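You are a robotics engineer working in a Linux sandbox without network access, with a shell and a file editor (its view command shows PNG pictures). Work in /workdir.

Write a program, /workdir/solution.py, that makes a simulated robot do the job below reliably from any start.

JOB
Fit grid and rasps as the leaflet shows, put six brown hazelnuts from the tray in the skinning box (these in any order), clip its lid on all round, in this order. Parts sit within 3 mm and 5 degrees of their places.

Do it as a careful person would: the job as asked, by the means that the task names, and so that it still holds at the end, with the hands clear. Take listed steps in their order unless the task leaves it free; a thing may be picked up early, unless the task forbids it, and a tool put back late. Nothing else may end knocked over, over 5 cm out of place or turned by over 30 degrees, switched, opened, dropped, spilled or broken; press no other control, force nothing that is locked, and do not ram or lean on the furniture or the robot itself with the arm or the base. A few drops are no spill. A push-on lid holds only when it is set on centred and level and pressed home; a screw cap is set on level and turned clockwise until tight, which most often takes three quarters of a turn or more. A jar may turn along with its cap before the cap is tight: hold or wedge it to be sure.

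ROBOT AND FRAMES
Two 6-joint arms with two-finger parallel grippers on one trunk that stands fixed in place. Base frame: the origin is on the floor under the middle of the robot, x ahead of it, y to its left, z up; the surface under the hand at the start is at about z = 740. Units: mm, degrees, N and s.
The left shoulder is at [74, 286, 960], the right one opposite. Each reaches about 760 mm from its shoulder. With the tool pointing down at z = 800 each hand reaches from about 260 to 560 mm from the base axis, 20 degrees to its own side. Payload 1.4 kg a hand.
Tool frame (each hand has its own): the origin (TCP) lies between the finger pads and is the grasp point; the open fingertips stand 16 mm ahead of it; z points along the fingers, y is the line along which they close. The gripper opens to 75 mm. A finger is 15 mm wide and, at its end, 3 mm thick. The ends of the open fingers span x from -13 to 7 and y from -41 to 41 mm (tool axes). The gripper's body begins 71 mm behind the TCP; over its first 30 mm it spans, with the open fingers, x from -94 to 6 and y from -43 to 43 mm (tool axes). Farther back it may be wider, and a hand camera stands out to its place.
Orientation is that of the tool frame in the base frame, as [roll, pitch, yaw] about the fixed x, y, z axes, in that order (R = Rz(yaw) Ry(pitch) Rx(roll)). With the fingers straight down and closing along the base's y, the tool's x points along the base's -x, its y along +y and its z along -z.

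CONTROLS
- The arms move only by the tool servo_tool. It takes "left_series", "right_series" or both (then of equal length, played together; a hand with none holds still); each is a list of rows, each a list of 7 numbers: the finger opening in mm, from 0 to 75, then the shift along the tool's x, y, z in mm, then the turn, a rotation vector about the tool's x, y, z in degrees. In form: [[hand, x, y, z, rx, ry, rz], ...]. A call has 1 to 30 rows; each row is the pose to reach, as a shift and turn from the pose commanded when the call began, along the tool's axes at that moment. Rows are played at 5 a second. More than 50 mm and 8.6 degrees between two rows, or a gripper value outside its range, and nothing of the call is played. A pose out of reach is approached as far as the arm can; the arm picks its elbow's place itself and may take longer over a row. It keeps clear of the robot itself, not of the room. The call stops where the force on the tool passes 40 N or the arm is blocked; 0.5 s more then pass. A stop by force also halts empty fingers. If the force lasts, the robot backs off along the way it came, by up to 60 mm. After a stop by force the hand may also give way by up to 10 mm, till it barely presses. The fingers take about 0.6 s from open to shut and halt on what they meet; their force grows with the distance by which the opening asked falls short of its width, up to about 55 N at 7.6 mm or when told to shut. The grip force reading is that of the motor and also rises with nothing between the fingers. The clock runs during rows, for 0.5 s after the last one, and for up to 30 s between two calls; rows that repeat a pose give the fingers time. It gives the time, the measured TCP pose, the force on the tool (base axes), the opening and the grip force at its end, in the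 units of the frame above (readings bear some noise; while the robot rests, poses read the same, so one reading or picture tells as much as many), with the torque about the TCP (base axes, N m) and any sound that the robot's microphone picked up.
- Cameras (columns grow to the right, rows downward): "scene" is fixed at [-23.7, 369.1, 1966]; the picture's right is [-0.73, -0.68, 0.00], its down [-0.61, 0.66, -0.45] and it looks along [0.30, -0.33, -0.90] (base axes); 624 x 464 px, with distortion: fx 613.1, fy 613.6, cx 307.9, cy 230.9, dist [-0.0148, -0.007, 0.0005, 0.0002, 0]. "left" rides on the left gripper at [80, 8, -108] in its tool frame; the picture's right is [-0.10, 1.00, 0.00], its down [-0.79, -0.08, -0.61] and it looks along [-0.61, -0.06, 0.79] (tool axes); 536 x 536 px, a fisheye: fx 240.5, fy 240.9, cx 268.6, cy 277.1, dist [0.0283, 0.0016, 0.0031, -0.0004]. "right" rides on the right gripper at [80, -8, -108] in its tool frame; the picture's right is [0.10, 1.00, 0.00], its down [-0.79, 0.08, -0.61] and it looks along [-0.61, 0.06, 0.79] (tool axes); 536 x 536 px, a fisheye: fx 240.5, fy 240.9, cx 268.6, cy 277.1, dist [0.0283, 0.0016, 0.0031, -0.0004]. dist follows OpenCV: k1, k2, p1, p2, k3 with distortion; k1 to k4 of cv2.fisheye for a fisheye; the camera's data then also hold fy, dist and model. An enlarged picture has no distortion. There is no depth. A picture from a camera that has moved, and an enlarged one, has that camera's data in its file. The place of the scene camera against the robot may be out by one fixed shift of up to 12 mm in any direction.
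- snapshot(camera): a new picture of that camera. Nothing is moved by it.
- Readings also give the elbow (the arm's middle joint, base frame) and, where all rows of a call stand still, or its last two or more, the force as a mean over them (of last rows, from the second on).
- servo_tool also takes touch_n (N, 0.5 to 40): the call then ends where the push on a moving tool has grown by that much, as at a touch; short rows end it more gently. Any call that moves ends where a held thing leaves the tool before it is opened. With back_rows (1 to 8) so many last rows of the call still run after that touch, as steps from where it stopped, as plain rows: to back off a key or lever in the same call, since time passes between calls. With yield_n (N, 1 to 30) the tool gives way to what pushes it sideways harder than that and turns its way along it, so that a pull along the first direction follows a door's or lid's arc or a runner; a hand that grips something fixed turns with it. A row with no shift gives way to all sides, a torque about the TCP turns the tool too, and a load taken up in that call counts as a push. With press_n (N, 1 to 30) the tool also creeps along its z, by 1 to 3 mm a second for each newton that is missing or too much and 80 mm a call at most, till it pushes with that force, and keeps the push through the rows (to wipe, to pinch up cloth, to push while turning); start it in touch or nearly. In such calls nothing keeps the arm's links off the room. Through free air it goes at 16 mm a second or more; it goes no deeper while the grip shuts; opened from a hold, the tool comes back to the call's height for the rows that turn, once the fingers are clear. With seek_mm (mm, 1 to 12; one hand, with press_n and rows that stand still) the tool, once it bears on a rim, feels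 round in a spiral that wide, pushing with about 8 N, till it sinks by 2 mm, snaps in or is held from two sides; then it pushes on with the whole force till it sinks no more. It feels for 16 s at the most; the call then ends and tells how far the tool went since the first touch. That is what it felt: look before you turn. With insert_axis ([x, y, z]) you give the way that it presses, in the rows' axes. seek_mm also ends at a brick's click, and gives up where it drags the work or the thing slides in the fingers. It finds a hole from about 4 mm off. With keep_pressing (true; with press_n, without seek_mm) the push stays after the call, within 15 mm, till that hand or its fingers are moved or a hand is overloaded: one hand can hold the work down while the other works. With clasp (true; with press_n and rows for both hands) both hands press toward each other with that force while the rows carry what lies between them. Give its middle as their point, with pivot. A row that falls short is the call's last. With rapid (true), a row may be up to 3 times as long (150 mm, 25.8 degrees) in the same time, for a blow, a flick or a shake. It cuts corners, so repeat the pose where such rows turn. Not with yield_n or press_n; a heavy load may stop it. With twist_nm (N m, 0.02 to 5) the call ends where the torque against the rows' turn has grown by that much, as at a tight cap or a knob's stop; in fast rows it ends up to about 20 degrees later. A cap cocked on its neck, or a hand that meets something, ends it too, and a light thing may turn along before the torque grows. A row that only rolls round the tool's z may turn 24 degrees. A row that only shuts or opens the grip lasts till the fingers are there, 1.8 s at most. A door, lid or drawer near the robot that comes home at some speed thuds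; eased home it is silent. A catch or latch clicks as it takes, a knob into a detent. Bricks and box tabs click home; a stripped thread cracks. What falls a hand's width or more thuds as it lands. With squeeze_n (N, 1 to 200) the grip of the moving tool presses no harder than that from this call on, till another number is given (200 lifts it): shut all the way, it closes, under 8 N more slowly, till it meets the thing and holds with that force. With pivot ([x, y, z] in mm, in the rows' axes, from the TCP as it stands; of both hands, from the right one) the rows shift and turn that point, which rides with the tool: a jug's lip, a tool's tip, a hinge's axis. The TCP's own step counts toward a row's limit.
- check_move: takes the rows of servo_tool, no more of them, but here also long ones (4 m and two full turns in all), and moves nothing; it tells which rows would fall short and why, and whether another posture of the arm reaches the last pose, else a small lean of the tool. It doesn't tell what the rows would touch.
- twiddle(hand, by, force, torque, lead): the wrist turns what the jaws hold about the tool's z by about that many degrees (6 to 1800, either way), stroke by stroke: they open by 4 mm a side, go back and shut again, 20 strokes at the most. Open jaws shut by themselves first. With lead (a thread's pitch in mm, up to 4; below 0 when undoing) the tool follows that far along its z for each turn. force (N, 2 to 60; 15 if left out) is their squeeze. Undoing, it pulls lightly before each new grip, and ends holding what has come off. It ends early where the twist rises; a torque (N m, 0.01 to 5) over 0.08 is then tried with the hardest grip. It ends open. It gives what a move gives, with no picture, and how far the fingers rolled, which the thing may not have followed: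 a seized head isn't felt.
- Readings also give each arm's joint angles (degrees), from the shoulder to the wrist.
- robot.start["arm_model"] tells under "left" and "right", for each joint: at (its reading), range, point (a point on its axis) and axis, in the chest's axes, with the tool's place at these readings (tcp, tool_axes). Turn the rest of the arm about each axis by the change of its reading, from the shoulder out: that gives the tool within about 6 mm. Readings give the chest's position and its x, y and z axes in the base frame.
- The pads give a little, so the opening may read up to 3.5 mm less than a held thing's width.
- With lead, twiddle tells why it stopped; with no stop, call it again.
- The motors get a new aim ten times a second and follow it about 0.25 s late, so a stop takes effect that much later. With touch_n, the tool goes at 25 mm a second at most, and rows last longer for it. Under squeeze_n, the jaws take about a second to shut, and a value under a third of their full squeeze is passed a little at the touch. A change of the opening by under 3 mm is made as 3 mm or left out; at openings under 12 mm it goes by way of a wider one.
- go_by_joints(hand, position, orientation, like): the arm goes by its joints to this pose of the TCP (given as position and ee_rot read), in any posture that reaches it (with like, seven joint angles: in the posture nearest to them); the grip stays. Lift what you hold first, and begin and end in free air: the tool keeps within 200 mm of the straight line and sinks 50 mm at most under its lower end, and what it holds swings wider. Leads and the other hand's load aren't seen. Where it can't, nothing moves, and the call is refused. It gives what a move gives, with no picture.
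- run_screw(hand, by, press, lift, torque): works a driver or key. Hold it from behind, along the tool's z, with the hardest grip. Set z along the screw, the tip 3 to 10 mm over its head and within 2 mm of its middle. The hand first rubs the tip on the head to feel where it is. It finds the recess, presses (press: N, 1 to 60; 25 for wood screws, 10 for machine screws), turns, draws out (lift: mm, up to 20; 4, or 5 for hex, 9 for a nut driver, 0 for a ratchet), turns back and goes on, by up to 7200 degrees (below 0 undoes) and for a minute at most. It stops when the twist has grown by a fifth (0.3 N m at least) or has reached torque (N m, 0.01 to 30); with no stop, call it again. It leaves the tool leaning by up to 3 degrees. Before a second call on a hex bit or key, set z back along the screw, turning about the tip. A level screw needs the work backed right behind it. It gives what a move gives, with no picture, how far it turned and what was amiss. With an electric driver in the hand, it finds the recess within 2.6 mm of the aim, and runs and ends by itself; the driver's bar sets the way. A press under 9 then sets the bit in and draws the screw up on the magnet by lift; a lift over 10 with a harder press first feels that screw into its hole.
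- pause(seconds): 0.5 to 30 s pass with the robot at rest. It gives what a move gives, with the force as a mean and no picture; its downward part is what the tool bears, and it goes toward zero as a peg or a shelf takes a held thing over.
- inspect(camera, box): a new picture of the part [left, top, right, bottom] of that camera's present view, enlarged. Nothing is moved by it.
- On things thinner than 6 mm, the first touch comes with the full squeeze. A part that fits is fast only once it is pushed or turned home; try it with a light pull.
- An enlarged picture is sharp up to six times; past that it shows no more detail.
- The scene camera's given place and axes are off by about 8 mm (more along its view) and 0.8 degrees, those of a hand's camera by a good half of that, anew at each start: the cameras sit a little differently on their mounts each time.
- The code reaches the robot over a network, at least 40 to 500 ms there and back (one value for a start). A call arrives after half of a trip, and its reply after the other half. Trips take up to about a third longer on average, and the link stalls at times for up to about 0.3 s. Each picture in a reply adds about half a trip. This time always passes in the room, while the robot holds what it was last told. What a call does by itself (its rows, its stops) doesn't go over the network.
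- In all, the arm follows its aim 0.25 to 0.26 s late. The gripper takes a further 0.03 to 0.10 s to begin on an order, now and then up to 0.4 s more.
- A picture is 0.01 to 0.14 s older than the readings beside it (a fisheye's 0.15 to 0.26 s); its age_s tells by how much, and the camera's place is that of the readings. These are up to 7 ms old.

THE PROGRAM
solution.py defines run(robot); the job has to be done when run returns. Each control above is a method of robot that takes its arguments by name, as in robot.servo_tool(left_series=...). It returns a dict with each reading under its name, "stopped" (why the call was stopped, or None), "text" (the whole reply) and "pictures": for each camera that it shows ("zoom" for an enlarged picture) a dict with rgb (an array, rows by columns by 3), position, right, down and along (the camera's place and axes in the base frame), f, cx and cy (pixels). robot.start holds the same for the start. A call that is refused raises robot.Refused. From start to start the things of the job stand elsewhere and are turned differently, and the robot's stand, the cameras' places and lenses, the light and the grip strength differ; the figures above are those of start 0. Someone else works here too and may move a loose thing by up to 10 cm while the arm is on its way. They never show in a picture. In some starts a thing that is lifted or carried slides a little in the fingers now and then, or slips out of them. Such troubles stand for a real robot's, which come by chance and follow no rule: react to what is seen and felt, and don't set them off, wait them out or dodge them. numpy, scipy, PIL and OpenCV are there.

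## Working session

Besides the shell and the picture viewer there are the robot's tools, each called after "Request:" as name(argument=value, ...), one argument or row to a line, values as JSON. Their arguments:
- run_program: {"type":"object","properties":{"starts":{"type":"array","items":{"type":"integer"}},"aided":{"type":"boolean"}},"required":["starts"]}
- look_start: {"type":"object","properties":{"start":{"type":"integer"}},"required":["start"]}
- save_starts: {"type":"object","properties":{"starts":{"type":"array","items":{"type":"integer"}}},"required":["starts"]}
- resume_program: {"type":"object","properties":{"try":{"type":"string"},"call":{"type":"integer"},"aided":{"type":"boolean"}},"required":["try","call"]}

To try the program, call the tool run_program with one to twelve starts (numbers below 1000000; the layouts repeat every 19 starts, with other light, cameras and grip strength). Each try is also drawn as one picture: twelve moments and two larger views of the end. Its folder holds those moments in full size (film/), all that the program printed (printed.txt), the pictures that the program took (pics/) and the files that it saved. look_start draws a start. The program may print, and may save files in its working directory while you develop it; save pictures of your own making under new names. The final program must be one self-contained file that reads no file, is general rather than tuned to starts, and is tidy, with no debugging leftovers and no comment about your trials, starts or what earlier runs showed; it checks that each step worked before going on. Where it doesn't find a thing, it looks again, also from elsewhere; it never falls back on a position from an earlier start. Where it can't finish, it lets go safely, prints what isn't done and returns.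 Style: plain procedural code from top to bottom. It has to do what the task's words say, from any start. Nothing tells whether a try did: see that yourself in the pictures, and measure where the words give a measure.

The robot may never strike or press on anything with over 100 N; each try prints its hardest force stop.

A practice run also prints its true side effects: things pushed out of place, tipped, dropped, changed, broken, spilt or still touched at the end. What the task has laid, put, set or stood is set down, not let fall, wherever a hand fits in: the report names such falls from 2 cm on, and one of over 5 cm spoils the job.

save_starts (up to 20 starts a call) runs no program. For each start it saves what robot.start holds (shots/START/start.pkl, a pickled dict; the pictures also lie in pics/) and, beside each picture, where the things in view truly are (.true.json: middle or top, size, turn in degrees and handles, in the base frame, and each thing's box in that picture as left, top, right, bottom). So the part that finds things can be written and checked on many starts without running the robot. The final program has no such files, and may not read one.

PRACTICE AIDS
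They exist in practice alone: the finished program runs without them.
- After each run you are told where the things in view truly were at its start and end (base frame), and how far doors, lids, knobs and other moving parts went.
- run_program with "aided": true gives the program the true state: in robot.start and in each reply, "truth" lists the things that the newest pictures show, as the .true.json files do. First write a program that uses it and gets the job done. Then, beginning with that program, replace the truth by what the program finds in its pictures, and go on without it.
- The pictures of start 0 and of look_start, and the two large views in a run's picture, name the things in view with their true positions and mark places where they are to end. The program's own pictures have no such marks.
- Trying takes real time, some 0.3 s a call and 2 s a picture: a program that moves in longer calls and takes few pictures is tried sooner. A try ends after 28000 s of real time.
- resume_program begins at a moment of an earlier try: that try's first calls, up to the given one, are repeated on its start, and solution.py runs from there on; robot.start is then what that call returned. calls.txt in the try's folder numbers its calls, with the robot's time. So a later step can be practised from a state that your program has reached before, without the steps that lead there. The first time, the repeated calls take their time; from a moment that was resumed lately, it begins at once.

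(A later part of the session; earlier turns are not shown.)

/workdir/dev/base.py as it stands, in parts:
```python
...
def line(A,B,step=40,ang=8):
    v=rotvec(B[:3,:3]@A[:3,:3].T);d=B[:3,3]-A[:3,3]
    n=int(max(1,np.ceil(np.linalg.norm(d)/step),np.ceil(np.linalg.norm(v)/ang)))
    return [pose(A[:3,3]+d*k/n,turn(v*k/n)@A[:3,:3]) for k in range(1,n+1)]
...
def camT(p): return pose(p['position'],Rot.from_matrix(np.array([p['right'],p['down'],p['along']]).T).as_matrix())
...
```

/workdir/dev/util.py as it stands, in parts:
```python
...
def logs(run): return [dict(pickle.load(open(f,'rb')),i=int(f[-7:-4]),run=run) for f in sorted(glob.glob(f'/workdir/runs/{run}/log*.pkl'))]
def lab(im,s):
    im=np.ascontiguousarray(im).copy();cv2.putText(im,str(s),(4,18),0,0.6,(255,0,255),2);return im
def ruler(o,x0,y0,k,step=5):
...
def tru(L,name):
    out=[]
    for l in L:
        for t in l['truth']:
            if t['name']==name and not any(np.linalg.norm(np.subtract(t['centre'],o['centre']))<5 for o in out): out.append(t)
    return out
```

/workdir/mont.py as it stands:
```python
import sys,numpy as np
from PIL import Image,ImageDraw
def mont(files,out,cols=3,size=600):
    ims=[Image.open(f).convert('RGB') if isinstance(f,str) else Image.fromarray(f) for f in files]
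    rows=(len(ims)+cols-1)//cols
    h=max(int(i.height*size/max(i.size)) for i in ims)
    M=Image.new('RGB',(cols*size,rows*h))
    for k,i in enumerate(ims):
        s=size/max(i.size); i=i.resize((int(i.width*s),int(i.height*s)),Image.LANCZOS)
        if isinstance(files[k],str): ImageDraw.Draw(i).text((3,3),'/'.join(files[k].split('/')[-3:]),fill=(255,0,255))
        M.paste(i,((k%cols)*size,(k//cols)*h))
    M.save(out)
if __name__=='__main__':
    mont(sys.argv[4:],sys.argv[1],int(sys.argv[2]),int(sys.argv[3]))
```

View /workdir/v/a.png

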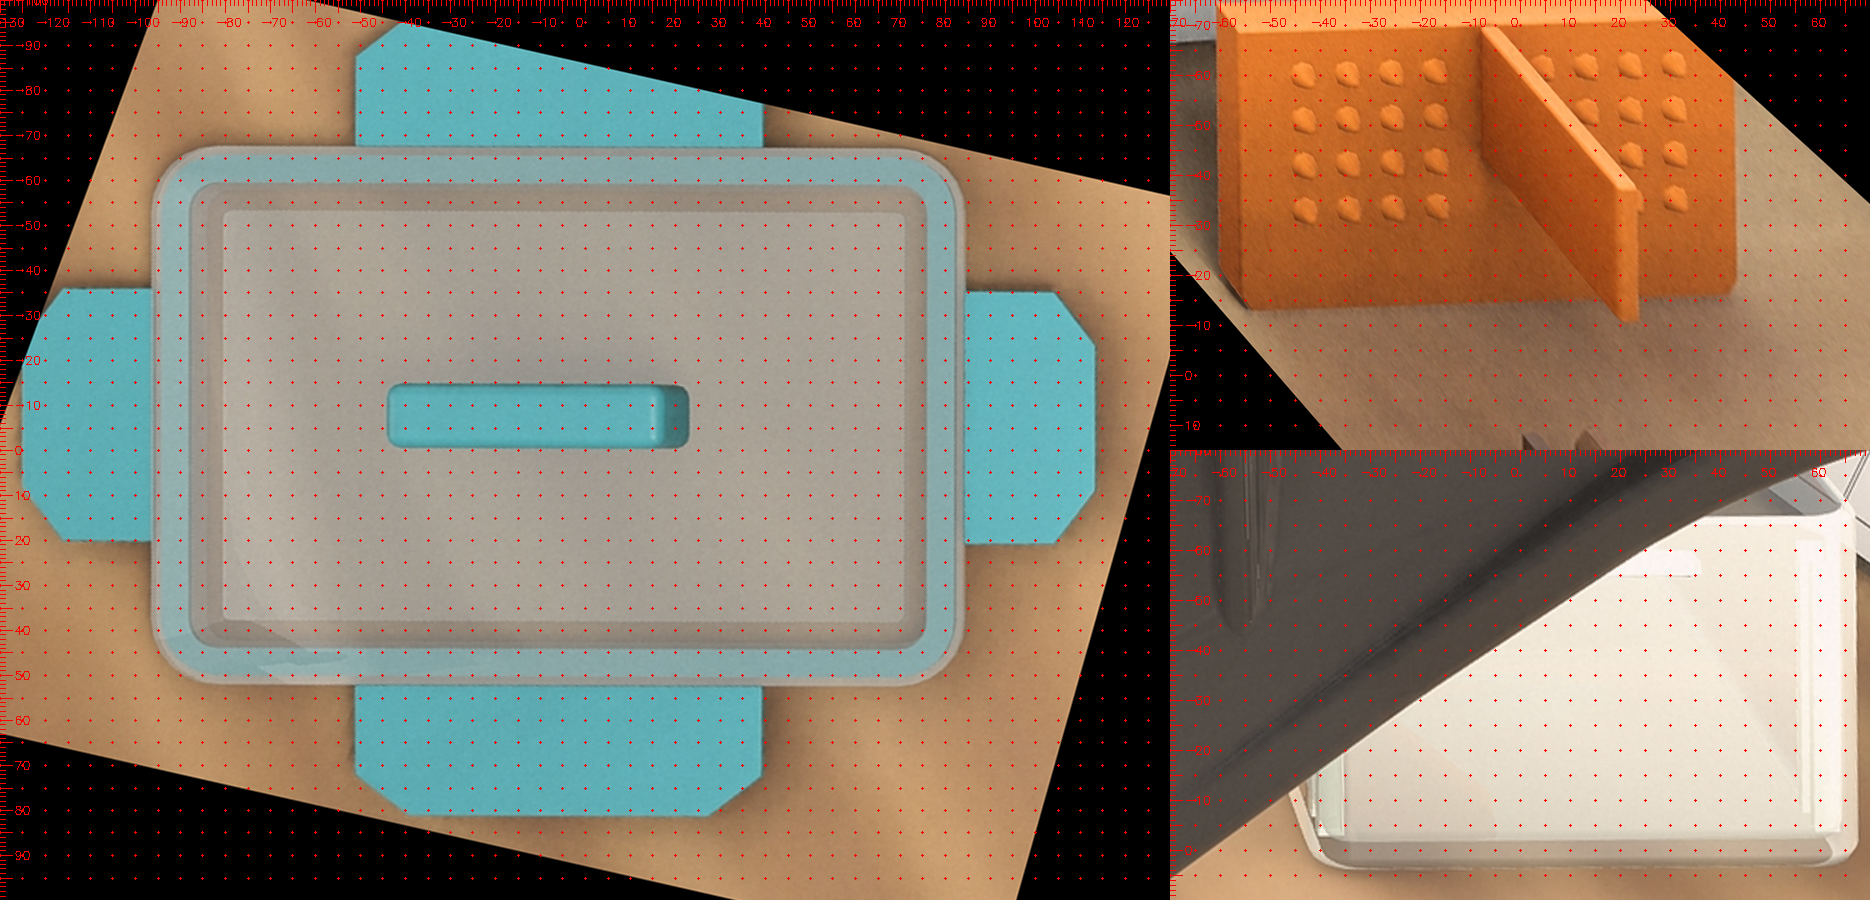

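```bash
mkdir -p /workdir/src; cd /workdir/src; cat > a_geom.py <<'E'
import itertools

import cv2
import numpy as np
from scipy.spatial import ConvexHull
from scipy.spatial.transform import Rotation

TABLE = 740.0
SIDE = {"left": 1.0, "right": -1.0}
OTHER = {"left": "right", "right": "left"}
DOWN = np.diag([-1.0, 1.0, -1.0])
UP = np.array([0.0, 0.0, 1.0])
inv = np.linalg.inv
norm = np.linalg.norm


# ------------------------------------------------------------------ poses

def turn(x=0.0, y=0.0, z=0.0):
    """Rotation matrix of a rotation vector in degrees."""
    return cv2.Rodrigues(np.radians([x, y, z]))[0]


def turn_of(R):
    return Rotation.from_matrix(R[:3, :3]).as_rotvec(degrees=True)


def pose(p=(0, 0, 0), R=np.eye(3)):
    T = np.eye(4)
    T[:3, :3] = R
    T[:3, 3] = p
    return T


def shift(x=0.0, y=0.0, z=0.0):
    return pose((x, y, z))


def spin(x=0.0, y=0.0, z=0.0):
    return pose(R=turn(x, y, z))


def step_pose(v):
    """Pose of six numbers: a shift in mm and a rotation vector in degrees."""
    return pose(v[:3], turn(*v[3:6]))


def step_of(T):
    return np.r_[T[:3, 3], turn_of(T)]


def apply(T, points):
    return np.asarray(points, float) @ T[:3, :3].T + T[:3, 3]


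def unit(v):
    return v / (norm(v, axis=-1, keepdims=True) + 1e-12)


def heading(v):
    return np.degrees(np.arctan2(v[1], v[0]))


def tilt_of(T):
    return np.degrees(np.arccos(np.clip(T[2, 2], -1, 1)))


def wrap(angle, period=360.0):
    return (angle + period / 2) % period - period / 2

E
cat > b_models.py <<'E'

# ------------------------------------------------------------------ shapes of the parts (mm)

def block(xs, ys, zs):
    return np.array(list(itertools.product(xs, ys, zs)), float)


def ring(a, b, radius, z, n=4):
    """Corners of a rectangle with half sides a and b and rounded corners, at height z."""
    return np.array([(sx * (a - radius + radius * np.cos(t)), sy * (b - radius + radius * np.sin(t)), z)
                     for sx in (1, -1) for sy in (1, -1) for t in np.linspace(0, np.pi / 2, n + 1)])


def faces_of(corners):
    return np.unique(ConvexHull(corners).equations.round(6), axis=0)


def make_model(colour, solids, lines=(), piece=10.0):
    """A shape made of convex solids, its edges cut into short pieces. Lines are edges seen through it."""
    rows = []
    edges = [(np.array(a, float), np.array(b, float), UP * 0, UP * 0) for a, b in lines]
    for corners in solids:
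        hull = ConvexHull(corners)
        for i, k in itertools.product(range(len(hull.simplices)), range(3)):
            j = hull.neighbors[i, k]
            if j > i and hull.equations[i, :3] @ hull.equations[j, :3] < 0.9999:
                a, b = corners[np.delete(hull.simplices[i], k)]
                edges.append((a, b, hull.equations[i, :3], hull.equations[j, :3]))
    for a, b, first, second in edges:
        n = max(1, round(norm(b - a) / piece))
        if norm(b - a) > 3:
            rows += [(a + (b - a) * (k + 0.5) / n, (b - a) / (2 * n), first, second) for k in range(n)]
    middle, half, first, second = np.array(rows).transpose(1, 0, 2)
    return dict(colour=colour, middle=middle, half=half, first=first, second=second, clear=bool(lines),
                solids=solids, faces=[faces_of(s) for s in solids], corners=np.vstack(solids))


def grid_model():
    bars = [block((-63, 63), (y - 1.5, y + 1.5), (9, 12)) for y in range(-49, 50, 7)]
    ties = [block((x - 2, x + 2), (-50.5, 50.5), (9, 12)) for x in (-61, -30.5, 0, 30.5, 61)]
    feet = [block((-60, 60), (y - 2, y + 2), (0, 9)) for y in (-42, 42)]
    post = np.vstack([ring(6.5, 6.5, 6.5, 12, 3), ring(6.5, 6.5, 6.5, 47, 3), ring(5.5, 5.5, 5.5, 48, 3)])
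    return make_model("teal", bars + ties + feet + [post], piece=14.0)


def rasp_model():
    plate = np.vstack([block((-2, 2), (-51, 51), (4, 56)), block((-2, 2), (-48.5, 48.5), (0,))])
    return make_model("orange", [plate, block((2, 22), (-2, 2), (30, 56))], piece=7.0)


def flap_corners(half_width):
    """A clip in its hinge's frame: x points away from the hinge, y along it."""
    return np.vstack([block((0, 19.5), (-half_width, half_width), (-1, 1)),
                      block((28,), (12 - half_width, half_width - 12), (-1, 1))])


HINGES = [(spin(z=90 * k) @ shift((90.5, 60.5)[k % 2], 0, 6), (28, 45)[k % 2]) for k in range(4)]


def lid_model(angles=(0, 0, 0, 0)):
    flaps = [apply(hinge @ spin(y=angle), flap_corners(half)) for (hinge, half), angle in zip(HINGES, angles)]
    handle = np.vstack([ring(30, 7, 3, 8, 2), ring(30, 7, 3, 31.5, 2), ring(29.3, 6.3, 3, 33.3, 2),
                        ring(27.5, 4.5, 2, 34, 2)])
    return make_model("teal", flaps + [handle])


def mirrored(lines):
    return [(np.multiply(a, m), np.multiply(b, m)) for a, b in lines
            for m in ((1, 1, 1), (-1, 1, 1), (1, -1, 1), (-1, -1, 1))]


def box_model():
    lines = []
    for grow, z in ((0, 70), (-3, 68), (-3, 3)):
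        lines += [((0, 55 + grow, z), (76, 55 + grow, z)), ((85 + grow, 0, z), (85 + grow, 46, z))]
    body = np.vstack([ring(85, 55, 8, 0), ring(85, 55, 8, 70)])
    lugs = [block((85 * s, 90.5 * s), (-21, 21), (58, 62)) for s in (1, -1)]
    lugs += [block((-34, 34), (55 * s, 60.5 * s), (58, 62)) for s in (1, -1)]
    return make_model("milky", [body] + lugs, mirrored(lines))


MODELS = dict(grid=grid_model(), rasp=rasp_model(), lid=lid_model(), box=box_model())

E
cat > c_vision.py <<'E'

# ------------------------------------------------------------------ fitting a shape to a picture

def project(picture, points):
    """Pixels of points given in the camera's frame."""
    x, y, z = np.moveaxis(np.asarray(points, float), -1, 0)
    if picture.get("model") == "fisheye":
        radius = np.hypot(x, y) + 1e-9
        angle = np.arctan2(radius, z)
        scale = angle * np.polyval([*picture["dist"][::-1], 1], angle ** 2) / radius
    else:
        scale = 1 / np.maximum(z, 1e-3)
    return np.stack([x * scale * picture["f"] + picture["cx"],
                     y * scale * picture.get("fy", picture["f"]) + picture["cy"]], -1)


def in_picture(picture, pixels, margin=3):
    height, width = picture["rgb"].shape[:2]
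    inside = np.all((pixels > margin) & (pixels < (width - 1 - margin, height - 1 - margin)), axis=-1)
    if picture.get("model") == "fisheye":
        inside &= norm(pixels - (picture["cx"], picture["cy"]), axis=-1) < 0.485 * width - margin
    return inside


def sample(image, pixels):
    flat = pixels.reshape(pixels.shape[0], -1, 2).astype(np.float32)
    values = cv2.remap(image, flat, None, cv2.INTER_LINEAR, borderMode=cv2.BORDER_REPLICATE)
    return values.reshape(pixels.shape[:-1] + image.shape[2:])


def ramp(value, low, high):
    return np.clip((value - low) / (high - low), 0, 1)


def likeness(rgb, colour):
    """How much each pixel has the given colour, from 0 to 1."""
    r, g, b = np.moveaxis(rgb.astype(np.float32) + 4, -1, 0)
    if colour == "teal":
        return ramp(np.minimum(g, b) / r, 1.15, 1.4)
    if colour == "orange":
        return ramp(b / r, 0.46, 0.32) * ramp(g / r, 0.76, 0.66) * ramp(r, 50, 90)
    if colour == "dark":
        return ramp(np.maximum(r, b), 130, 90) * ramp(abs(r - b), 45, 25)
    return ramp(b / r, 0.45, 1.0)


def blocked(eye, points, solids, reach=1.0):
    """Whether the rays from the eye to the points (times reach) pass through one of the solids."""
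    hit = np.zeros(len(points), bool)
    for faces in solids:
        rate = (points - eye) @ faces[:, :3].T
        at = -(faces[:, :3] @ eye + faces[:, 3]) / np.where(rate == 0, 1e-12, rate)
        enter = np.where(rate < 0, at, 0).max(1)
        leave = np.where(rate >= 0, at, reach).min(1)
        hit |= enter < np.minimum(leave, reach)
    return hit


def visible_edges(picture, model, T, screens=(), outline_only=False):
    """The pieces of edge that the camera sees of a model at pose T. Screens are solids in the camera's frame."""
    eye = inv(T)[:3, 3]
    middle, half, first, second = (model[key] for key in ("middle", "half", "first", "second"))
    ray = middle - eye
    facing = [(normal * ray).sum(1) < 0 for normal in (first, second)]
    out = unit(np.cross(half, ray))
    out[(out * (first + second)).sum(1) < 0] *= -1
    outline = facing[0] != facing[1]
    inner = (facing[0] | facing[1]) & (outline | ((first * second).sum(1) < 0.5))
    for end in (-0.7, 0.7):
        at = middle + end * half
        outline[outline] = ~blocked(eye, (at + 0.8 * out)[outline], model["faces"], 9.0)
        if not outline_only and not model["clear"]:
            inner[inner] = ~blocked(eye, (at + 0.2 * (first + second))[inner], model["faces"])
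    keep = outline if outline_only else outline | inner | ~first.any(1)
    keep = keep & in_picture(picture, project(picture, apply(T, middle)), 5)
    for end in (-1, 1):
        keep[keep] = ~blocked(np.zeros(3), apply(T, (middle + end * half)[keep]), screens)
    middle, half, out = middle[keep], half[keep], out[keep]
    pixel = project(picture, apply(T, middle))
    along = (project(picture, apply(T, middle + half)) - project(picture, apply(T, middle - half))) / 2
    across = unit(along[:, ::-1] * (1, -1))
    scale = ((project(picture, apply(T, middle + out)) - pixel) * across).sum(1)
    motion = np.stack([project(picture, apply(T @ step_pose(0.01 * v), middle)) - pixel for v in np.eye(6)], -1) * 100
    return dict(pixel=pixel, along=along, across=across * np.sign(scale)[:, None], scale=abs(scale),
                motion=motion, outline=outline[keep], index=np.flatnonzero(keep))


def edge_candidates(picture, model, edges, reach):
    """For each piece, the offsets (pixels) and strengths of the four best steps in colour across it."""
    offsets = np.arange(-reach - 3, reach + 3.1, 0.5)
    spots = (edges["pixel"][:, None, None] + offsets[:, None, None] * edges["across"][:, None, None]
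             + np.linspace(-0.7, 0.7, 9)[:, None] * edges["along"][:, None, None])
    profile = sample(picture["float"], spots).mean(2)
    slope = profile[:, 7:-3] + profile[:, 6:-4] - profile[:, 4:-6] - profile[:, 3:-7]
    strength = norm(slope, axis=2) / 3
    weight = strength / (strength + 4)
    like = likeness(profile, model["colour"])
    inside, outside = like[:, :-10], like[:, 10:]
    if model["clear"]:
        weight *= np.where(edges["outline"][:, None], 0.6 + 0.4 * ramp(inside - outside, 0, 0.1), 0.6)
    else:
        weight *= np.where(edges["outline"][:, None], 0.05 + ramp(inside - outside, 0, 0.6),
                           0.5 * np.minimum(inside, outside))
    before, here, after = strength[:, :-2], strength[:, 1:-1], strength[:, 2:]
    weight = weight[:, 1:-1] * ((here > before) & (here >= after) & (here > 1.0))
    place = offsets[6:-6] + 0.25 * (after - before) / np.maximum(2 * here - before - after, 1e-6)
    best = np.argsort(-weight, axis=1)[:, :4]
    return np.clip(np.take_along_axis(place, best, 1), -99, 99), np.take_along_axis(weight, best, 1)


def refine(picture, model, T, screens=(), reaches=(4.0, 2.0, 1.2), spread=(6, 6, 6, 4, 4, 4)):
    """Pulls a pose (model to camera) onto the picture's edges. Gives it, its information and the share found."""
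    start, prior = T, np.diag(1 / np.square(spread, dtype=float))
    for reach in reaches:
        edges = visible_edges(picture, model, T, screens)
        if len(edges["pixel"]) < 8:
            return dict(T=T, information=prior * 0, share=0.0, count=0)
        scale = np.median(edges["scale"])
        place, weight = edge_candidates(picture, model, edges, max(2, round(reach * scale)))
        J = np.einsum("nij,ni->nj", edges["motion"], edges["across"])
        step, gone = np.zeros(6), step_of(inv(start) @ T)
        for width in np.geomspace(max(0.6 * reach * scale, 1.0), max(0.25 * reach * scale, 0.8), 6):
            miss = place - (J @ step)[:, None]
            vote = weight * np.exp(-0.5 * (miss / width) ** 2)
            trust = vote.sum(1) / (vote.sum(1) + 0.15)
            pull = (vote * miss).sum(1) / (vote.sum(1) + 1e-9)
            information = J.T @ (J * trust[:, None]) / width ** 2
            step += np.linalg.solve(information + prior, J.T @ (trust * pull) / width ** 2 - prior @ (gone + step))
        T = T @ step_pose(step)
    found = vote.max(1) > 0.12
    counted = edges["outline"] | model["clear"]
    return dict(T=T, information=information, share=found[counted].sum() / max(counted.sum(), 12),
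                count=int(found[counted].sum()), edges=edges, found=found, pull=pull)


def search(picture, model, T, spread, screens=(), rounds=(12.0, 6.0, 3.0)):
    """Moves a pose within the spread (six columns of steps) till its outline encloses the model's colour."""
    random = np.random.default_rng(0)
    like = picture.setdefault(model["colour"], likeness(cv2.blur(picture["rgb"], (3, 3)), model["colour"]))
    mean, cover, score = np.zeros(6), np.eye(6), -1.0
    for blur in rounds:
        here = mean
        edges = visible_edges(picture, model, T @ step_pose(spread @ here), screens, True)
        if len(edges["pixel"]) < 8:
            return T, -1.0
        size = max(1.0, blur * np.median(edges["scale"]) / 2)
        soft = cv2.GaussianBlur(like, (0, 0), size * 0.8)
        for _ in range(4):
            tries = random.multivariate_normal(mean, cover, 400)
            spots = edges["pixel"] + np.einsum("nij,kj->kni", edges["motion"] @ spread, tries - here)
            gain = sample(soft, spots - size * edges["across"]) - sample(soft, spots + size * edges["across"])
            scores = gain.mean(1) - 0.003 * (tries ** 2).sum(1)
            best = tries[np.argsort(-scores)[:30]]
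            mean, cover, score = best.mean(0), 0.7 * np.cov(best.T) + 0.3 * cover, scores.max()
    return T @ step_pose(spread @ mean), score

E
cd ../dev; cat >> util.py <<'E'
def load_src(names=None):
    import types
    m=types.ModuleType('sol')
    for f in sorted(glob.glob('/workdir/src/*.py')):
        exec(compile(open(f).read(),f,'exec'),m.__dict__)
    return m
def draw_fit(s,p,fits,k=1.5):
    im=cv2.resize(p['rgb'],None,fx=k,fy=k,interpolation=cv2.INTER_CUBIC)
    for f in fits:
        if 'edges' not in f: continue
        e=f['edges']
        for u,a,ok,o in zip(e['pixel'],e['along'],f['found'],e['outline']):
            A=((u-.6*a+.5)*k-.5)*16;B=((u+.6*a+.5)*k-.5)*16
            cv2.line(im,tuple(A.astype(int)),tuple(B.astype(int)),((0,160,0) if o else (0,0,255)) if ok else (255,0,0),1,cv2.LINE_AA,4)
    return im
E
cat > t1.py <<'E'
from util import *
import base,time
s=load_src();np.set_printoptions(precision=2,suppress=True,linewidth=170)
slab=s.make_model('teal',[s.block((-63,63),(-50.5,50.5),(9,12))])
out=[];ims={}
for run in sys.argv[1:]:
  L=logs(run)
  for l in L:
    n={'grid':'grid','skinning box':'box','skinning box lid':'lid','rasp plate':'rasp'}.get(l['tag'])
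    if not n or (l['cam']=='scene' and 'start5' not in run): continue
    p=l['pic'];p['float']=p['rgb'].astype(np.float32);C=base.camT(p)
    for t in tru(L,l['tag']):
        if t['tilt']>3: continue
        W=s.pose([*t['centre'][:2],t['foot_top_z'][0]],s.turn(z=t['yaw']))
        if n=='rasp':
            W=W@s.spin(z=180)@s.shift(-10)
            u=s.project(p,s.apply(s.inv(C),t['centre']))
            if not s.in_picture(p,u,150): continue
        T0=s.inv(C)@W
        A=s.inv(W)@(l[l['cam']+'T'] if l['cam']!='scene' else W)
        sp=np.array([s.step_of(A@s.step_pose(v)@s.inv(A)) for v in np.diag([8,8,8,3,3,3.])]).T
        t0=time.time()
        T,sc=s.search(p,slab if n=='grid' else s.MODELS[n],T0,sp)
        t1=time.time()
        f=s.refine(p,s.MODELS[n],T,reaches=(2.5,2,1.2,1.2) if n=='grid' else (4,3,2,1.2,1.2))
        Ct=W@s.inv(f['T'])
        E=Ct@s.inv(C)
        tcp=(W@A)[:3,3]
        print(run,l['i'],l['cam'],n,'Z' if l['box'] else 'F','%.2f %.2f %d'%(sc,f['share'],f['count']),'rms %.2f'%np.std(f['pull'][f['found']]),s.apply(E,tcp)-tcp,s.turn_of(E),'%.2f %.2f'%(t1-t0,time.time()-t1))
        if l['box']: ims.setdefault(n,[]).append(lab(draw_fit(s,p,[f]),(run,l['i'])))
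        out.append(dict(run=run,i=l['i'],n=n,W=W,f=f,l={k:v for k,v in l.items() if k!='pic'},C=C))
pickle.dump(out,open('fits.pkl','wb'))
for n in ims: mont(ims[n][::max(1,len(ims[n])//6)][:6],f'../v/{n}.png',3,650)
E
python3 t1.py 004_start9 004_start5 004_start3 > t1.txt; grep -E "start(9|5)" t1.txt | cut -c5-
```

```text
start9 6 left lid F 0.54 1.00 90 rms 0.31 [-0.2  11.36 -4.42] [2.07 4.85 4.05] 0.04 0.02
start9 7 left lid Z 0.72 1.00 90 rms 0.40 [-0.87 11.38 -4.24] [1.94 4.76 3.99] 0.04 0.02
start9 8 left lid Z 0.67 0.99 89 rms 0.71 [ -0.33   7.98 -12.68] [-0.33  5.86  3.59] 0.04 0.03
start9 9 left lid Z 0.67 0.99 89 rms 0.65 [ -1.76  16.49 -13.99] [1.16 4.85 3.71] 0.04 0.02
start9 10 left grid F 0.68 0.65 141 rms 0.27 [ 5.37 24.37 -7.66] [3.58 4.11 3.52] 0.02 0.06
start9 11 left grid Z 0.71 0.85 181 rms 0.41 [ 4.41 23.86 -7.94] [3.81 3.93 3.45] 0.03 0.07
start9 12 left grid Z 0.72 0.89 173 rms 0.37 [  4.66  19.38 -11.25] [3.29 5.47 3.1 ] 0.03 0.07
start9 13 left grid Z 0.69 0.81 172 rms 0.38 [  5.6   26.95 -13.75] [3.65 3.76 3.29] 0.03 0.08
start9 14 left box F 0.19 0.90 318 rms 0.48 [  0.77  14.87 -13.66] [2.88 5.91 3.29] 0.03 0.04
start9 15 left box Z 0.22 0.91 321 rms 0.54 [  0.26  14.8  -14.57] [2.7  5.67 3.31] 0.03 0.04
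start9 16 left box Z 0.24 0.79 275 rms 0.46 [ -0.19  17.36 -13.88] [1.45 6.   3.3 ] 0.04 0.05
start9 17 left box Z 0.26 0.84 270 rms 0.45 [  1.96  18.91 -17.4 ] [3.71 5.24 3.54] 0.05 0.05
start9 19 right rasp Z 0.43 0.76 42 rms 0.90 [-7.42 -6.27  0.69] [-1.98  1.02  1.02] 0.05 0.02
start9 20 right rasp Z 0.56 1.00 54 rms 0.56 [-2.   -9.14  1.19] [-2.78  0.79  0.34] 0.05 0.02
start9 21 right rasp Z 0.71 1.00 51 rms 0.31 [-7.94  3.69 -4.41] [-2.86  1.65  0.66] 0.04 0.02
start9 23 right rasp Z 0.64 1.00 51 rms 0.39 [-7.4  -2.26  0.5 ] [-2.78  1.52  0.78] 0.05 0.02
start9 24 right rasp Z 0.52 0.83 45 rms 0.45 [-1.67 -5.41  4.51] [-4.65  3.1   0.54] 0.04 0.02
start9 25 right rasp Z 0.68 0.94 48 rms 0.47 [-6.63  4.62 -4.37] [-1.92  2.53  0.56] 0.04 0.02
start9 26 right box F 0.23 0.95 325 rms 0.53 [-4.62 -7.22 -2.2 ] [-3.61  0.15  1.22] 0.04 0.04
start9 27 right box Z 0.28 0.82 282 rms 0.64 [-4.87 -6.62 -2.15] [-4.13  0.15  1.05] 0.04 0.04
start9 28 right box Z 0.28 0.86 294 rms 0.65 [ 1.24 -9.99 -0.67] [-4.   -0.77  0.58] 0.04 0.04
start9 29 right box Z 0.26 0.81 273 rms 0.59 [-8.33 -0.39 -3.77] [-4.25  0.39  0.96] 0.04 0.04
start9 30 right grid F 0.71 0.41 95 rms 0.26 [  3.63 -11.     2.26] [-3.08  0.78  1.65] 0.03 0.06
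start9 31 right grid Z 0.74 0.78 178 rms 0.47 [  1.95 -11.63   1.95] [-3.05  0.    1.53] 0.03 0.07
start9 32 right grid Z 0.73 0.77 160 rms 0.47 [  7.45 -13.52   2.07] [-3.35 -0.68  0.67] 0.04 0.08
start9 33 right grid Z 0.75 0.84 168 rms 0.28 [-4.86 -6.53 -3.07] [-3.45  0.38  0.87] 0.04 0.07
start5 1 scene box Z 0.39 0.78 246 rms 0.53 [-3.56 -7.32  2.61] [ 0.09 -0.56 -0.01] 0.03 0.05
start5 2 scene grid Z 0.74 0.85 216 rms 0.60 [-2.81 -7.46  2.45] [ 1.17  0.71 -0.49] 0.03 0.08
start5 3 scene lid Z 0.75 0.99 78 rms 0.47 [-3.02 -9.56  1.55] [-0.47  0.6  -0.18] 0.03 0.02
start5 4 scene rasp Z 0.73 1.00 53 rms 0.51 [-3.36 -7.04  2.78] [-0.31  0.13 -0.51] 0.03 0.02
start5 5 scene rasp Z 0.64 0.80 40 rms 0.77 [-9.26  0.49 10.37] [ 4.91  3.35 -1.15] 0.04 0.02
start5 6 left lid F 0.69 1.00 90 rms 0.29 [-1.02 -0.78 -1.63] [ 2.93 -0.97  0.11] 0.03 0.02
start5 7 left lid Z 0.72 1.00 90 rms 0.43 [-0.91  0.17 -1.59] [ 2.81 -0.96  0.18] 0.03 0.02
start5 8 left lid Z 0.72 0.98 86 rms 0.33 [-2.86 -1.43 -2.9 ] [ 2.78 -0.63  0.52] 0.03 0.02
start5 9 left lid Z 0.71 0.96 86 rms 0.54 [-0.03  1.15  1.65] [ 2.35 -1.31  0.61] 0.03 0.02
start5 10 left grid F 0.70 0.63 138 rms 0.34 [ 3.   -2.87 -0.69] [ 3.53 -1.93 -0.65] 0.02 0.06
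start5 11 left grid Z 0.75 0.80 175 rms 0.52 [ 2.71 -2.28 -1.36] [ 3.18 -1.9  -0.63] 0.03 0.09
start5 12 left grid Z 0.75 0.79 152 rms 0.43 [-0.32 -1.65 -0.98] [ 3.05 -1.65  0.01] 0.03 0.07
start5 13 left grid Z 0.74 0.91 173 rms 0.35 [ 2.84 -0.91  2.49] [ 2.48 -2.38  0.14] 0.03 0.08
start5 14 left box F 0.21 0.82 284 rms 0.51 [-2.53 -5.55  1.27] [ 3.27 -2.08  1.61] 0.03 0.03
start5 15 left box Z 0.25 0.86 296 rms 0.44 [-4.25 -4.53  0.95] [ 2.83 -2.3   1.44] 0.03 0.03
start5 16 left box Z 0.27 0.79 270 rms 0.54 [-2.28 -2.63 -4.37] [ 1.93 -1.84  1.16] 0.03 0.04
start5 17 left box Z 0.26 0.85 292 rms 0.51 [-1.84 -2.89  0.3 ] [ 2.67 -2.02  1.53] 0.03 0.04
start5 19 right rasp Z 0.74 0.98 49 rms 0.40 [1.38 2.86 2.65] [ 0.48 -0.29 -3.4 ] 0.03 0.02
start5 20 right rasp Z 0.77 1.00 51 rms 0.42 [-2.7   3.74  0.87] [ 0.17 -0.47 -3.4 ] 0.03 0.02
start5 21 right rasp Z 0.75 1.00 53 rms 0.44 [3.2  1.48 2.2 ] [-0.09 -0.37 -3.28] 0.03 0.02
start5 22 right rasp F 0.67 1.00 50 rms 0.14 [2.07 4.49 2.75] [ 0.7  -0.17 -2.5 ] 0.02 0.02
start5 23 right rasp Z 0.75 1.00 50 rms 0.37 [1.65 3.95 1.65] [ 0.79 -0.64 -2.63] 0.03 0.02
start5 24 right rasp Z 0.68 0.93 50 rms 0.72 [-1.9   4.75  4.54] [-0.72  0.88 -2.79] 0.03 0.02
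start5 25 right rasp Z 0.71 0.96 48 rms 0.41 [ 3.77 -0.55  1.72] [ 0.44 -0.4  -2.74] 0.03 0.02
start5 26 right box F 0.21 0.83 286 rms 0.46 [-3.73  3.01  1.66] [ 0.77 -1.29 -2.7 ] 0.03 0.03
start5 27 right box Z 0.27 0.78 267 rms 0.46 [-4.79  3.74  3.19] [ 0.48 -1.11 -2.83] 0.04 0.03
start5 28 right box Z 0.28 0.82 291 rms 0.42 [-5.32  1.96  0.58] [ 0.26 -0.16 -2.6 ] 0.03 0.04
start5 29 right box Z 0.26 0.73 252 rms 0.53 [-1.68  5.18  4.17] [-1.53 -0.96 -3.25] 0.03 0.03
start5 30 right grid F 0.70 0.71 163 rms 0.34 [-3.33  3.37 -0.1 ] [ 0.17 -1.42 -3.35] 0.03 0.06
start5 31 right grid Z 0.74 0.88 202 rms 0.41 [-2.63  3.35 -0.49] [ 0.05 -1.27 -3.44] 0.03 0.07
start5 32 right grid Z 0.73 0.87 188 rms 0.55 [-5.92  1.35 -2.01] [-0.14 -1.24 -3.55] 0.04 0.07
start5 33 right grid Z 0.73 0.91 194 rms 0.49 [ 0.76  1.62 -0.81] [-0.17 -1.25 -3.35] 0.03 0.06
```

View /workdir/v/box.png

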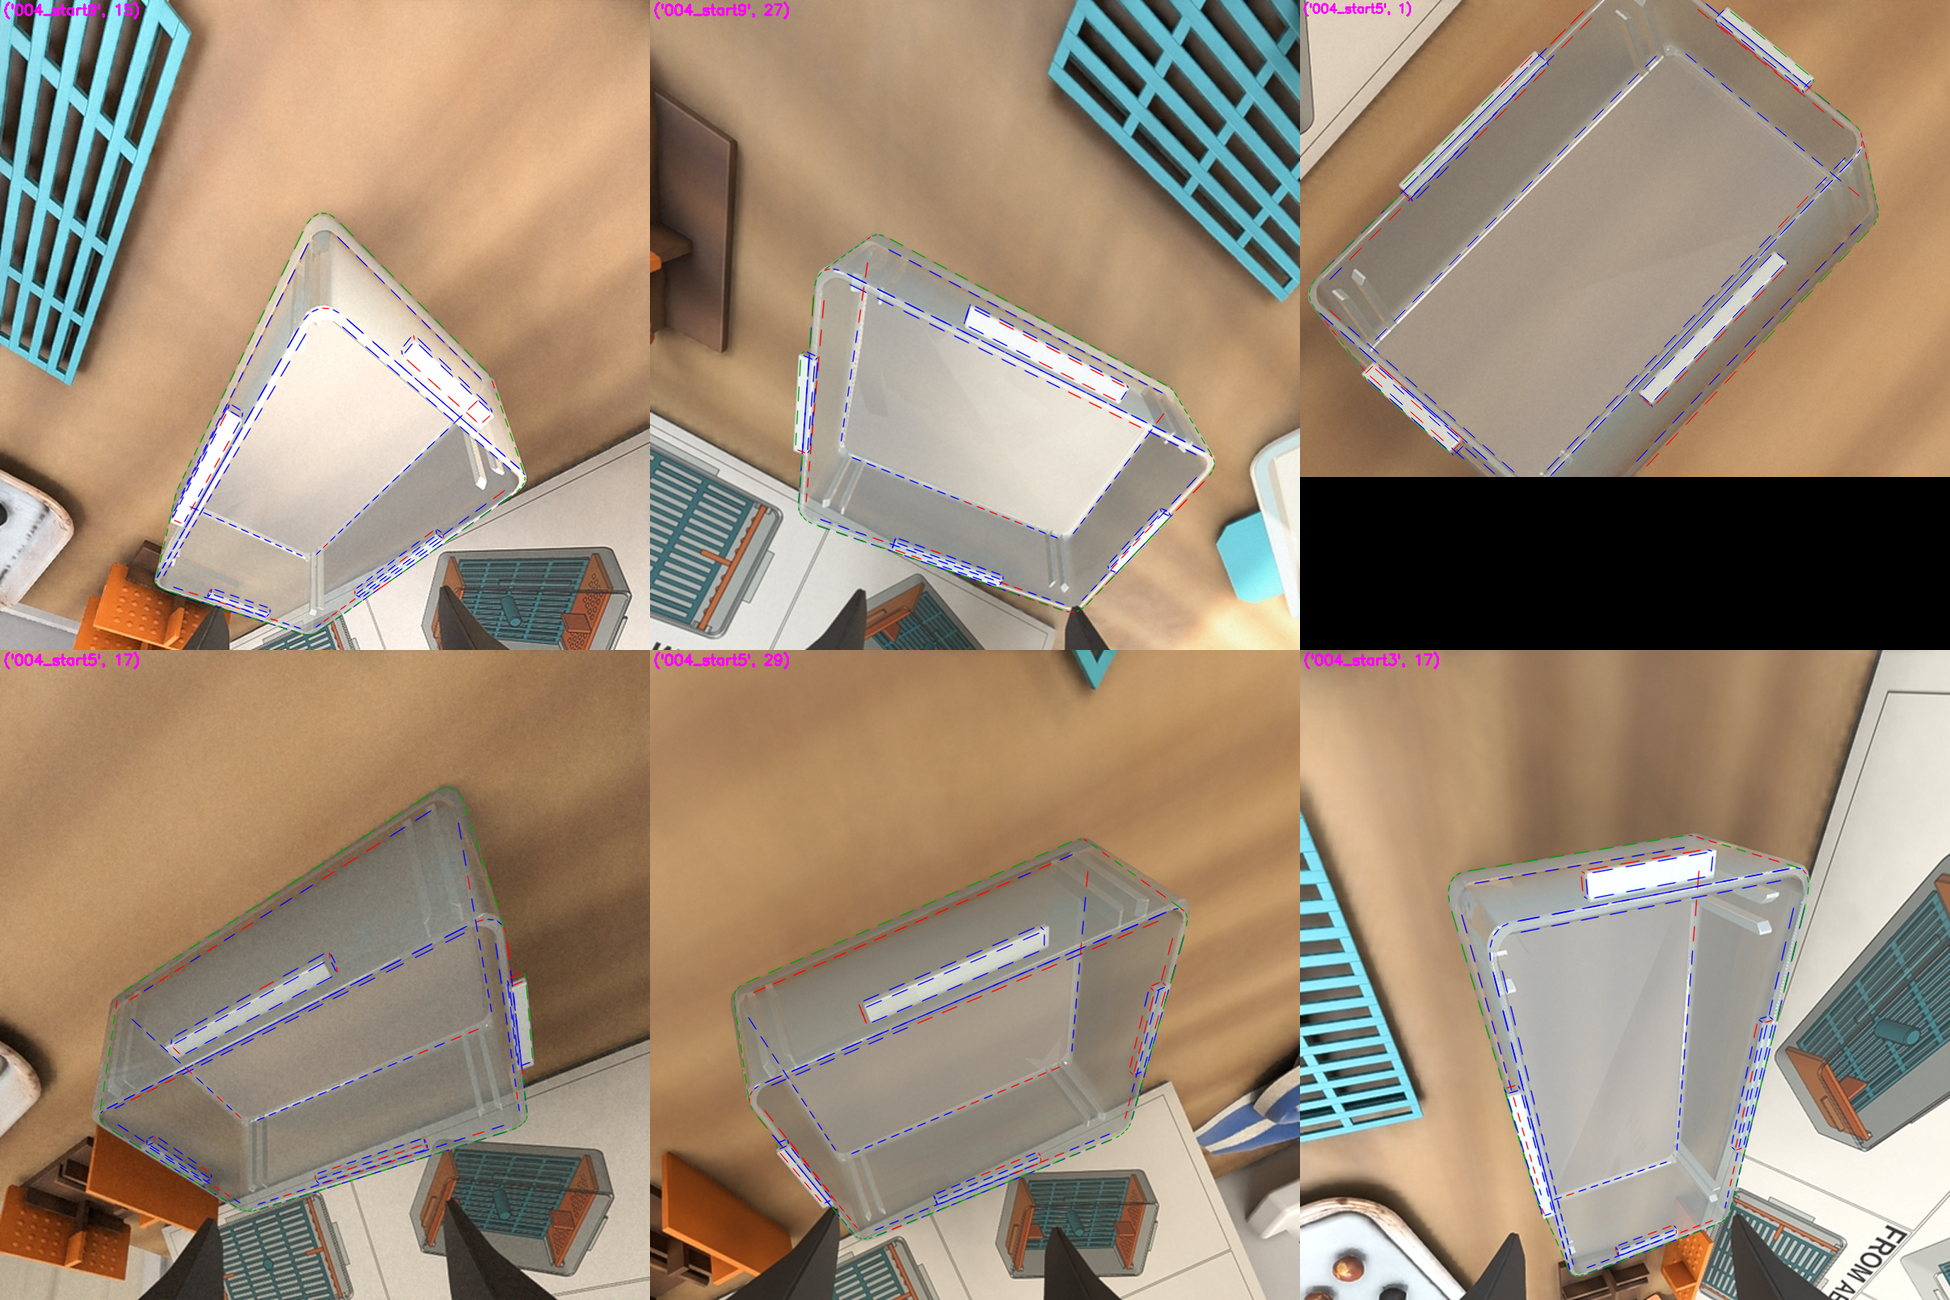

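```bash
cd /workdir/dev; cat > tomo.py <<'E'
from util import *
s=load_src()
F=pickle.load(open('fits.pkl','rb'))
def pic(o): return pickle.load(open(f"/workdir/runs/{o['run']}/log{o['i']:03d}.pkl",'rb'))['pic']
def tomo(n,frames,span,x0,y0,w,h,k=25):
    xs,ys=np.meshgrid(x0+np.arange(int(w*10))/10,y0+np.arange(int(h*10))/10);acc=0
    for o in F:
        if o['n']!=n or not o['l']['box'] or o['f']['share']<.7: continue
        p=pic(o);im=p['rgb'].astype(np.float32)
        for A in frames:
            T=o['f']['T']@A;m=0
            for t in np.linspace(*span,9):
                uv=s.project(p,s.apply(T,np.stack([xs,xs*0+t,-ys],-1)))
                m=m+cv2.remap(im,uv.astype(np.float32),None,cv2.INTER_CUBIC)/9
            if not s.in_picture(p,uv).all(): continue
            m=cv2.GaussianBlur(m,(0,0),1)
            g=np.sqrt((np.gradient(m,axis=0)**2+np.gradient(m,axis=1)**2).sum(-1))
            acc=acc+g/(g.max()+.5)
    acc=cv2.warpAffine((255*(1-acc/acc.max())).astype(np.uint8),np.array([[k/10,0,0],[0,k/10,0]]),(int(w*k),int(h*k)))
    return ruler(np.dstack([acc]*3),x0,y0,k)
if __name__=='__main__':
  walls=[s.spin(z=90*k)@s.shift((85,55)[k%2]) for k in range(4)]
  a=tomo('box',walls,(-15,15),-7,-73,16,20)
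  b=tomo('box',walls,(37,44),-7,-73,12,20)
  c=tomo('box',walls,(-25,25),-9,-14,13,20)
  d=tomo('lid',[s.spin(z=90*k)@s.shift((90,60)[k%2]) for k in range(4)],(-12,12),20,-16,14,20)
  e=tomo('lid',[s.spin(z=90),s.spin(z=-90)],(-20,20),0,-40,12,20)
  f=tomo('lid',[s.spin(z=90*k)@s.shift((90,60)[k%2]) for k in range(4)],(30,40),-18,-16,22,20)
  g=tomo('grid',[s.spin(z=90),s.spin(z=-90)],(10,25),36,-18,18,20)
  M=lambda a,b: np.diag([a,b,1,1.])
  h=tomo('box',[M(a,b) for a in (1,-1) for b in (1,-1)],(48,51),60,-72,18,20)
  i=tomo('lid',[s.spin(z=90),s.spin(z=-90)],(-20,20),2,-16,9,20)
  cv2.imwrite('../v/a.png',np.vstack([np.hstack([a,b,c,d,e]),np.hstack([f,g,h,i])])[:,:,::-1])
E
python3 tomo.py
```

```text
(no output)
```

View /workdir/v/a.png

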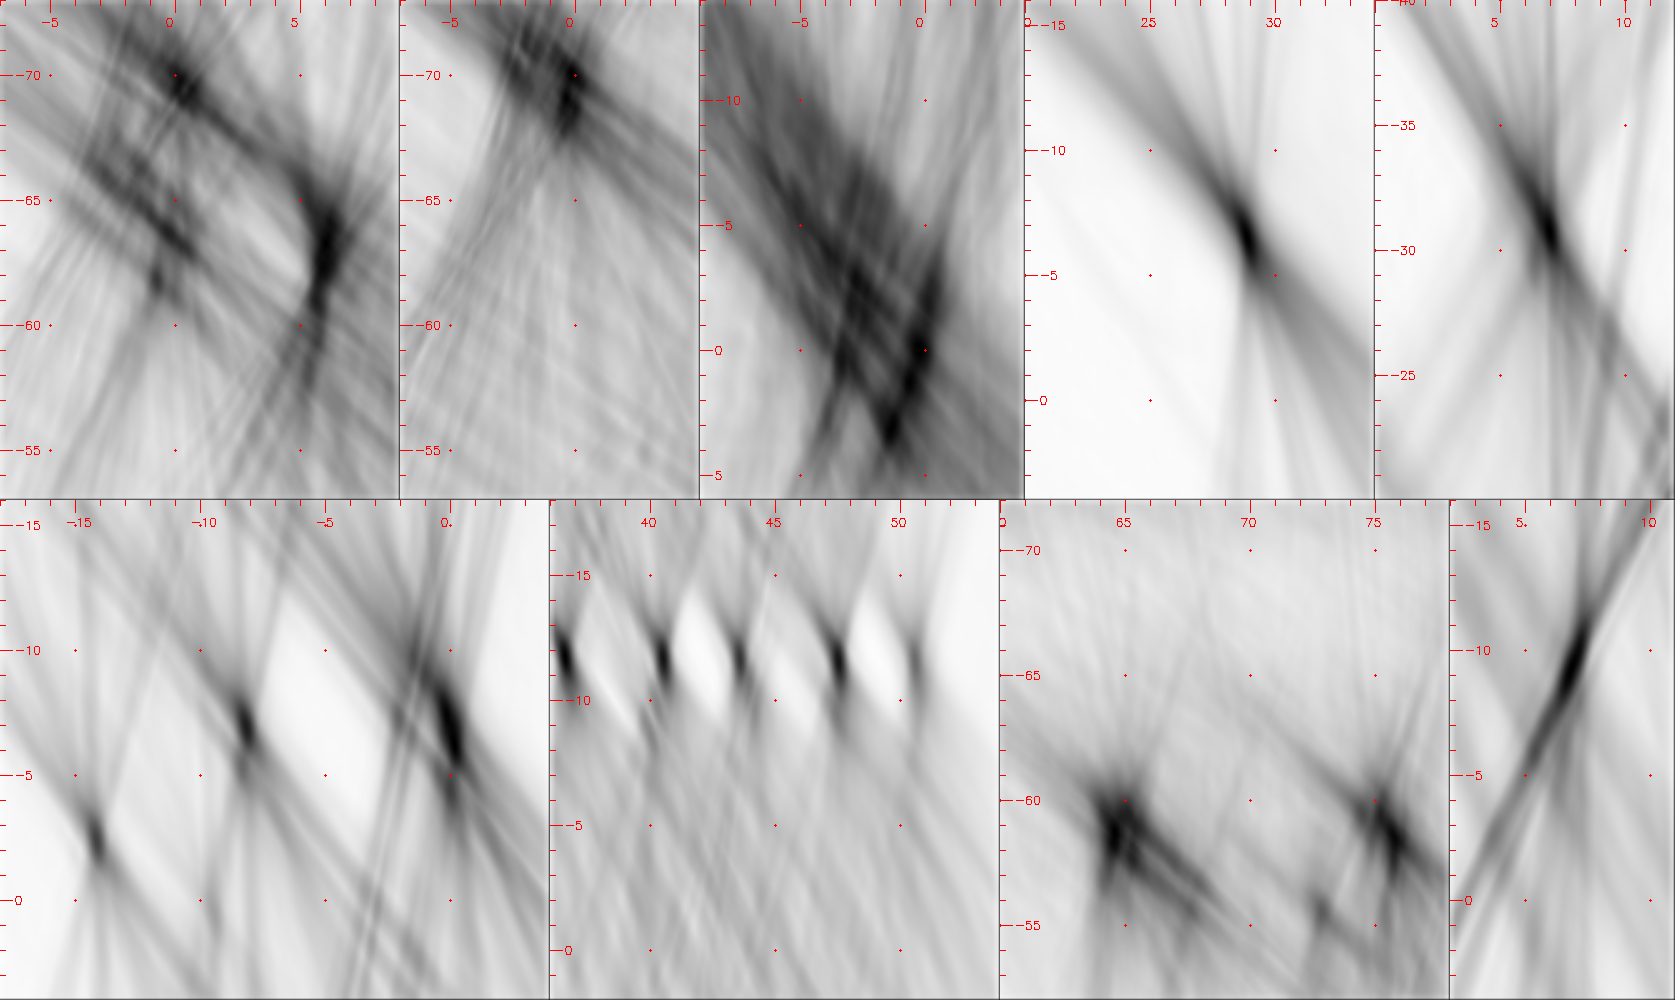

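```bash
cd /workdir/dev; cat > shape.py <<'E'
from tomo import *
import base
b=s.block;ring=s.ring
def box(P):
    lines=[]
    for grow,z in ((P['ri'],P['rz']),(P['fi'],P['fz'])):
        lines+=[((0,55+grow,z),(76,55+grow,z)),((85+grow,0,z),(85+grow,46,z))]
    body=np.vstack([ring(85+P['bo'],55+P['bo'],P['r'],P['bz']),ring(85,55,P['r'],69.5)])
    lugs=[b((85*k,(85+P['lo'])*k),(-P['ly'],P['ly']),(P['l0'],P['l1'])) for k in (1,-1)]
    lugs+=[b((-P['lx'],P['lx']),(55*k,(55+P['lo'])*k),(P['l0'],P['l1'])) for k in (1,-1)]
    return s.make_model('milky',[body]+lugs,s.mirrored(lines))
def lid(P):
    fl=[]
    for k in range(4):
        hw=(P['w0'],P['w1'])[k%2];zs=(P['z0'],P['z1'])
        c=np.vstack([b((P['in'],P['c']),(-hw,hw),zs),b((P['len'],),(P['cw']-hw,hw-P['cw']),zs)])
        fl.append(s.apply(s.spin(z=90*k)@s.shift((90,60)[k%2]),c))
    a,w,r=P['ha'],P['hw'],P['hr']
    h=np.vstack([ring(a,w,r,P['hz'],2),ring(a,w,r,34-r,2),ring(a-.3*r,w-.3*r,r*.7,34-.3*r,2),ring(a-r,w-r,.3,34,2)])
    return s.make_model('teal',fl+[h])
def grid(P):
    z=(P['z0'],P['z1'])
    bars=[b((-63,63),(y-P['bw'],y+P['bw']),z) for y in range(-49,50,7)]
    ties=[b((x-P['tw'],x+P['tw']),(-50.5,50.5),z) for x in (-61,-30.5,0,30.5,61)]
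    feet=[b((-P['fl'],P['fl']),(y-2,y+2),(0,z[0])) for y in (-42,42)]
    r=P['r']
    post=np.vstack([ring(r,r,r,z[1],3),ring(r,r,r,47,3),ring(r-1,r-1,r-1,48,3)])
    return s.make_model('teal',bars+ties+feet+[post],piece=14.)
def rasp(P):
    t=P['t']
    plate=np.vstack([b((-t,t),(-51,51),(P['cz'],P['h'])),b((-t,t),(-P['cy'],P['cy']),(0,))])
    return s.make_model('orange',[plate,b((t,P['fx']),(-P['fy'],P['fy']),(P['fz'],P['ft']))],piece=7.)
n=sys.argv[1]
P=dict(box=dict(l0=61,l1=64,lo=5.7,lx=34,ly=21,ri=-2,rz=70,fi=-3,fz=3,bo=0,bz=0,r=8),
 lid=dict(z0=6,z1=8.5,len=28.7,c=20,cw=12,w0=28,w1=45,ha=30,hw=7,hr=3,hz=10,**{'in':0}),
 grid=dict(z0=8,z1=12,bw=1.5,tw=2,fl=60,r=6.5),rasp=dict(t=2,cz=4,h=56,cy=48.5,fx=22,fy=2,fz=30,ft=56))[n]
V=[o for o in F if o['n']==n and o['l']['box'] and o['l']['cam']!='scene' and o['f']['share']>(.9 if n=='rasp' else .7)]
if n=='grid': V=V[::2]
for o in V:
    o['p']=pic(o);o['p']['float']=o['p']['rgb'].astype(np.float32)
def ev(P,save=False):
    m=globals()[n](P);t=0
    for o in V:
        f=s.refine(o['p'],m,o['f']['T'],reaches=(2,1.2,1.0) if save else (1.2,1.0))
        if save:o['f']=f
        pl,w=s.edge_candidates(o['p'],m,s.visible_edges(o['p'],m,f['T']),3)
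        t+=(w*np.exp(-.5*(pl/.8)**2)).max(1).mean()
    return t/len(V)
for d in (1,.6,.4,.25,.15):
    ev(P,True);best=ev(P)
    for k in P:
        for sg in (1,-1):
            Q=dict(P);Q[k]=round(P[k]+sg*d,2);v=ev(Q)
            if v>best: best,P=v,Q;break
    print(n,round(best,4),P,flush=True)
E
export OMP_NUM_THREADS=1; (python3 shape.py box; python3 shape.py rasp) > s1.txt & (python3 shape.py lid; python3 shape.py grid) > s2.txt; wait; cat s1.txt s2.txt | awk 'NR%5==0||NR%5==1'
```

```text
box 0.443 {'l0': 61, 'l1': 64, 'lo': 5.7, 'lx': 34, 'ly': 21, 'ri': -2, 'rz': 69, 'fi': -2, 'fz': 4, 'bo': 0, 'bz': 1, 'r': 7}
box 0.4654 {'l0': 60.4, 'l1': 64.25, 'lo': 5.7, 'lx': 33.75, 'ly': 20.7, 'ri': -2, 'rz': 68.85, 'fi': -1.55, 'fz': 4.4, 'bo': 0, 'bz': 2.0, 'r': 6.0}
rasp 0.5931 {'t': 2, 'cz': 3, 'h': 56, 'cy': 48.5, 'fx': 22, 'fy': 2, 'fz': 31, 'ft': 56}
rasp 0.6034 {'t': 2, 'cz': 1.75, 'h': 55.85, 'cy': 48.1, 'fx': 22, 'fy': 2, 'fz': 30.4, 'ft': 55.6}
lid 0.6219 {'z0': 6, 'z1': 7.5, 'len': 28.7, 'c': 19, 'cw': 12, 'w0': 28, 'w1': 45, 'ha': 30, 'hw': 7, 'hr': 3, 'hz': 10, 'in': 0}
lid 0.6818 {'z0': 6.85, 'z1': 6.9, 'len': 28.7, 'c': 19.6, 'cw': 12, 'w0': 28, 'w1': 45, 'ha': 30, 'hw': 7, 'hr': 3, 'hz': 10.35, 'in': 0}
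grid 0.4333 {'z0': 9, 'z1': 11, 'bw': 1.5, 'tw': 2, 'fl': 60, 'r': 6.5}
grid 0.4536 {'z0': 9.5, 'z1': 10.15, 'bw': 1.5, 'tw': 2, 'fl': 60.75, 'r': 6.65}
```

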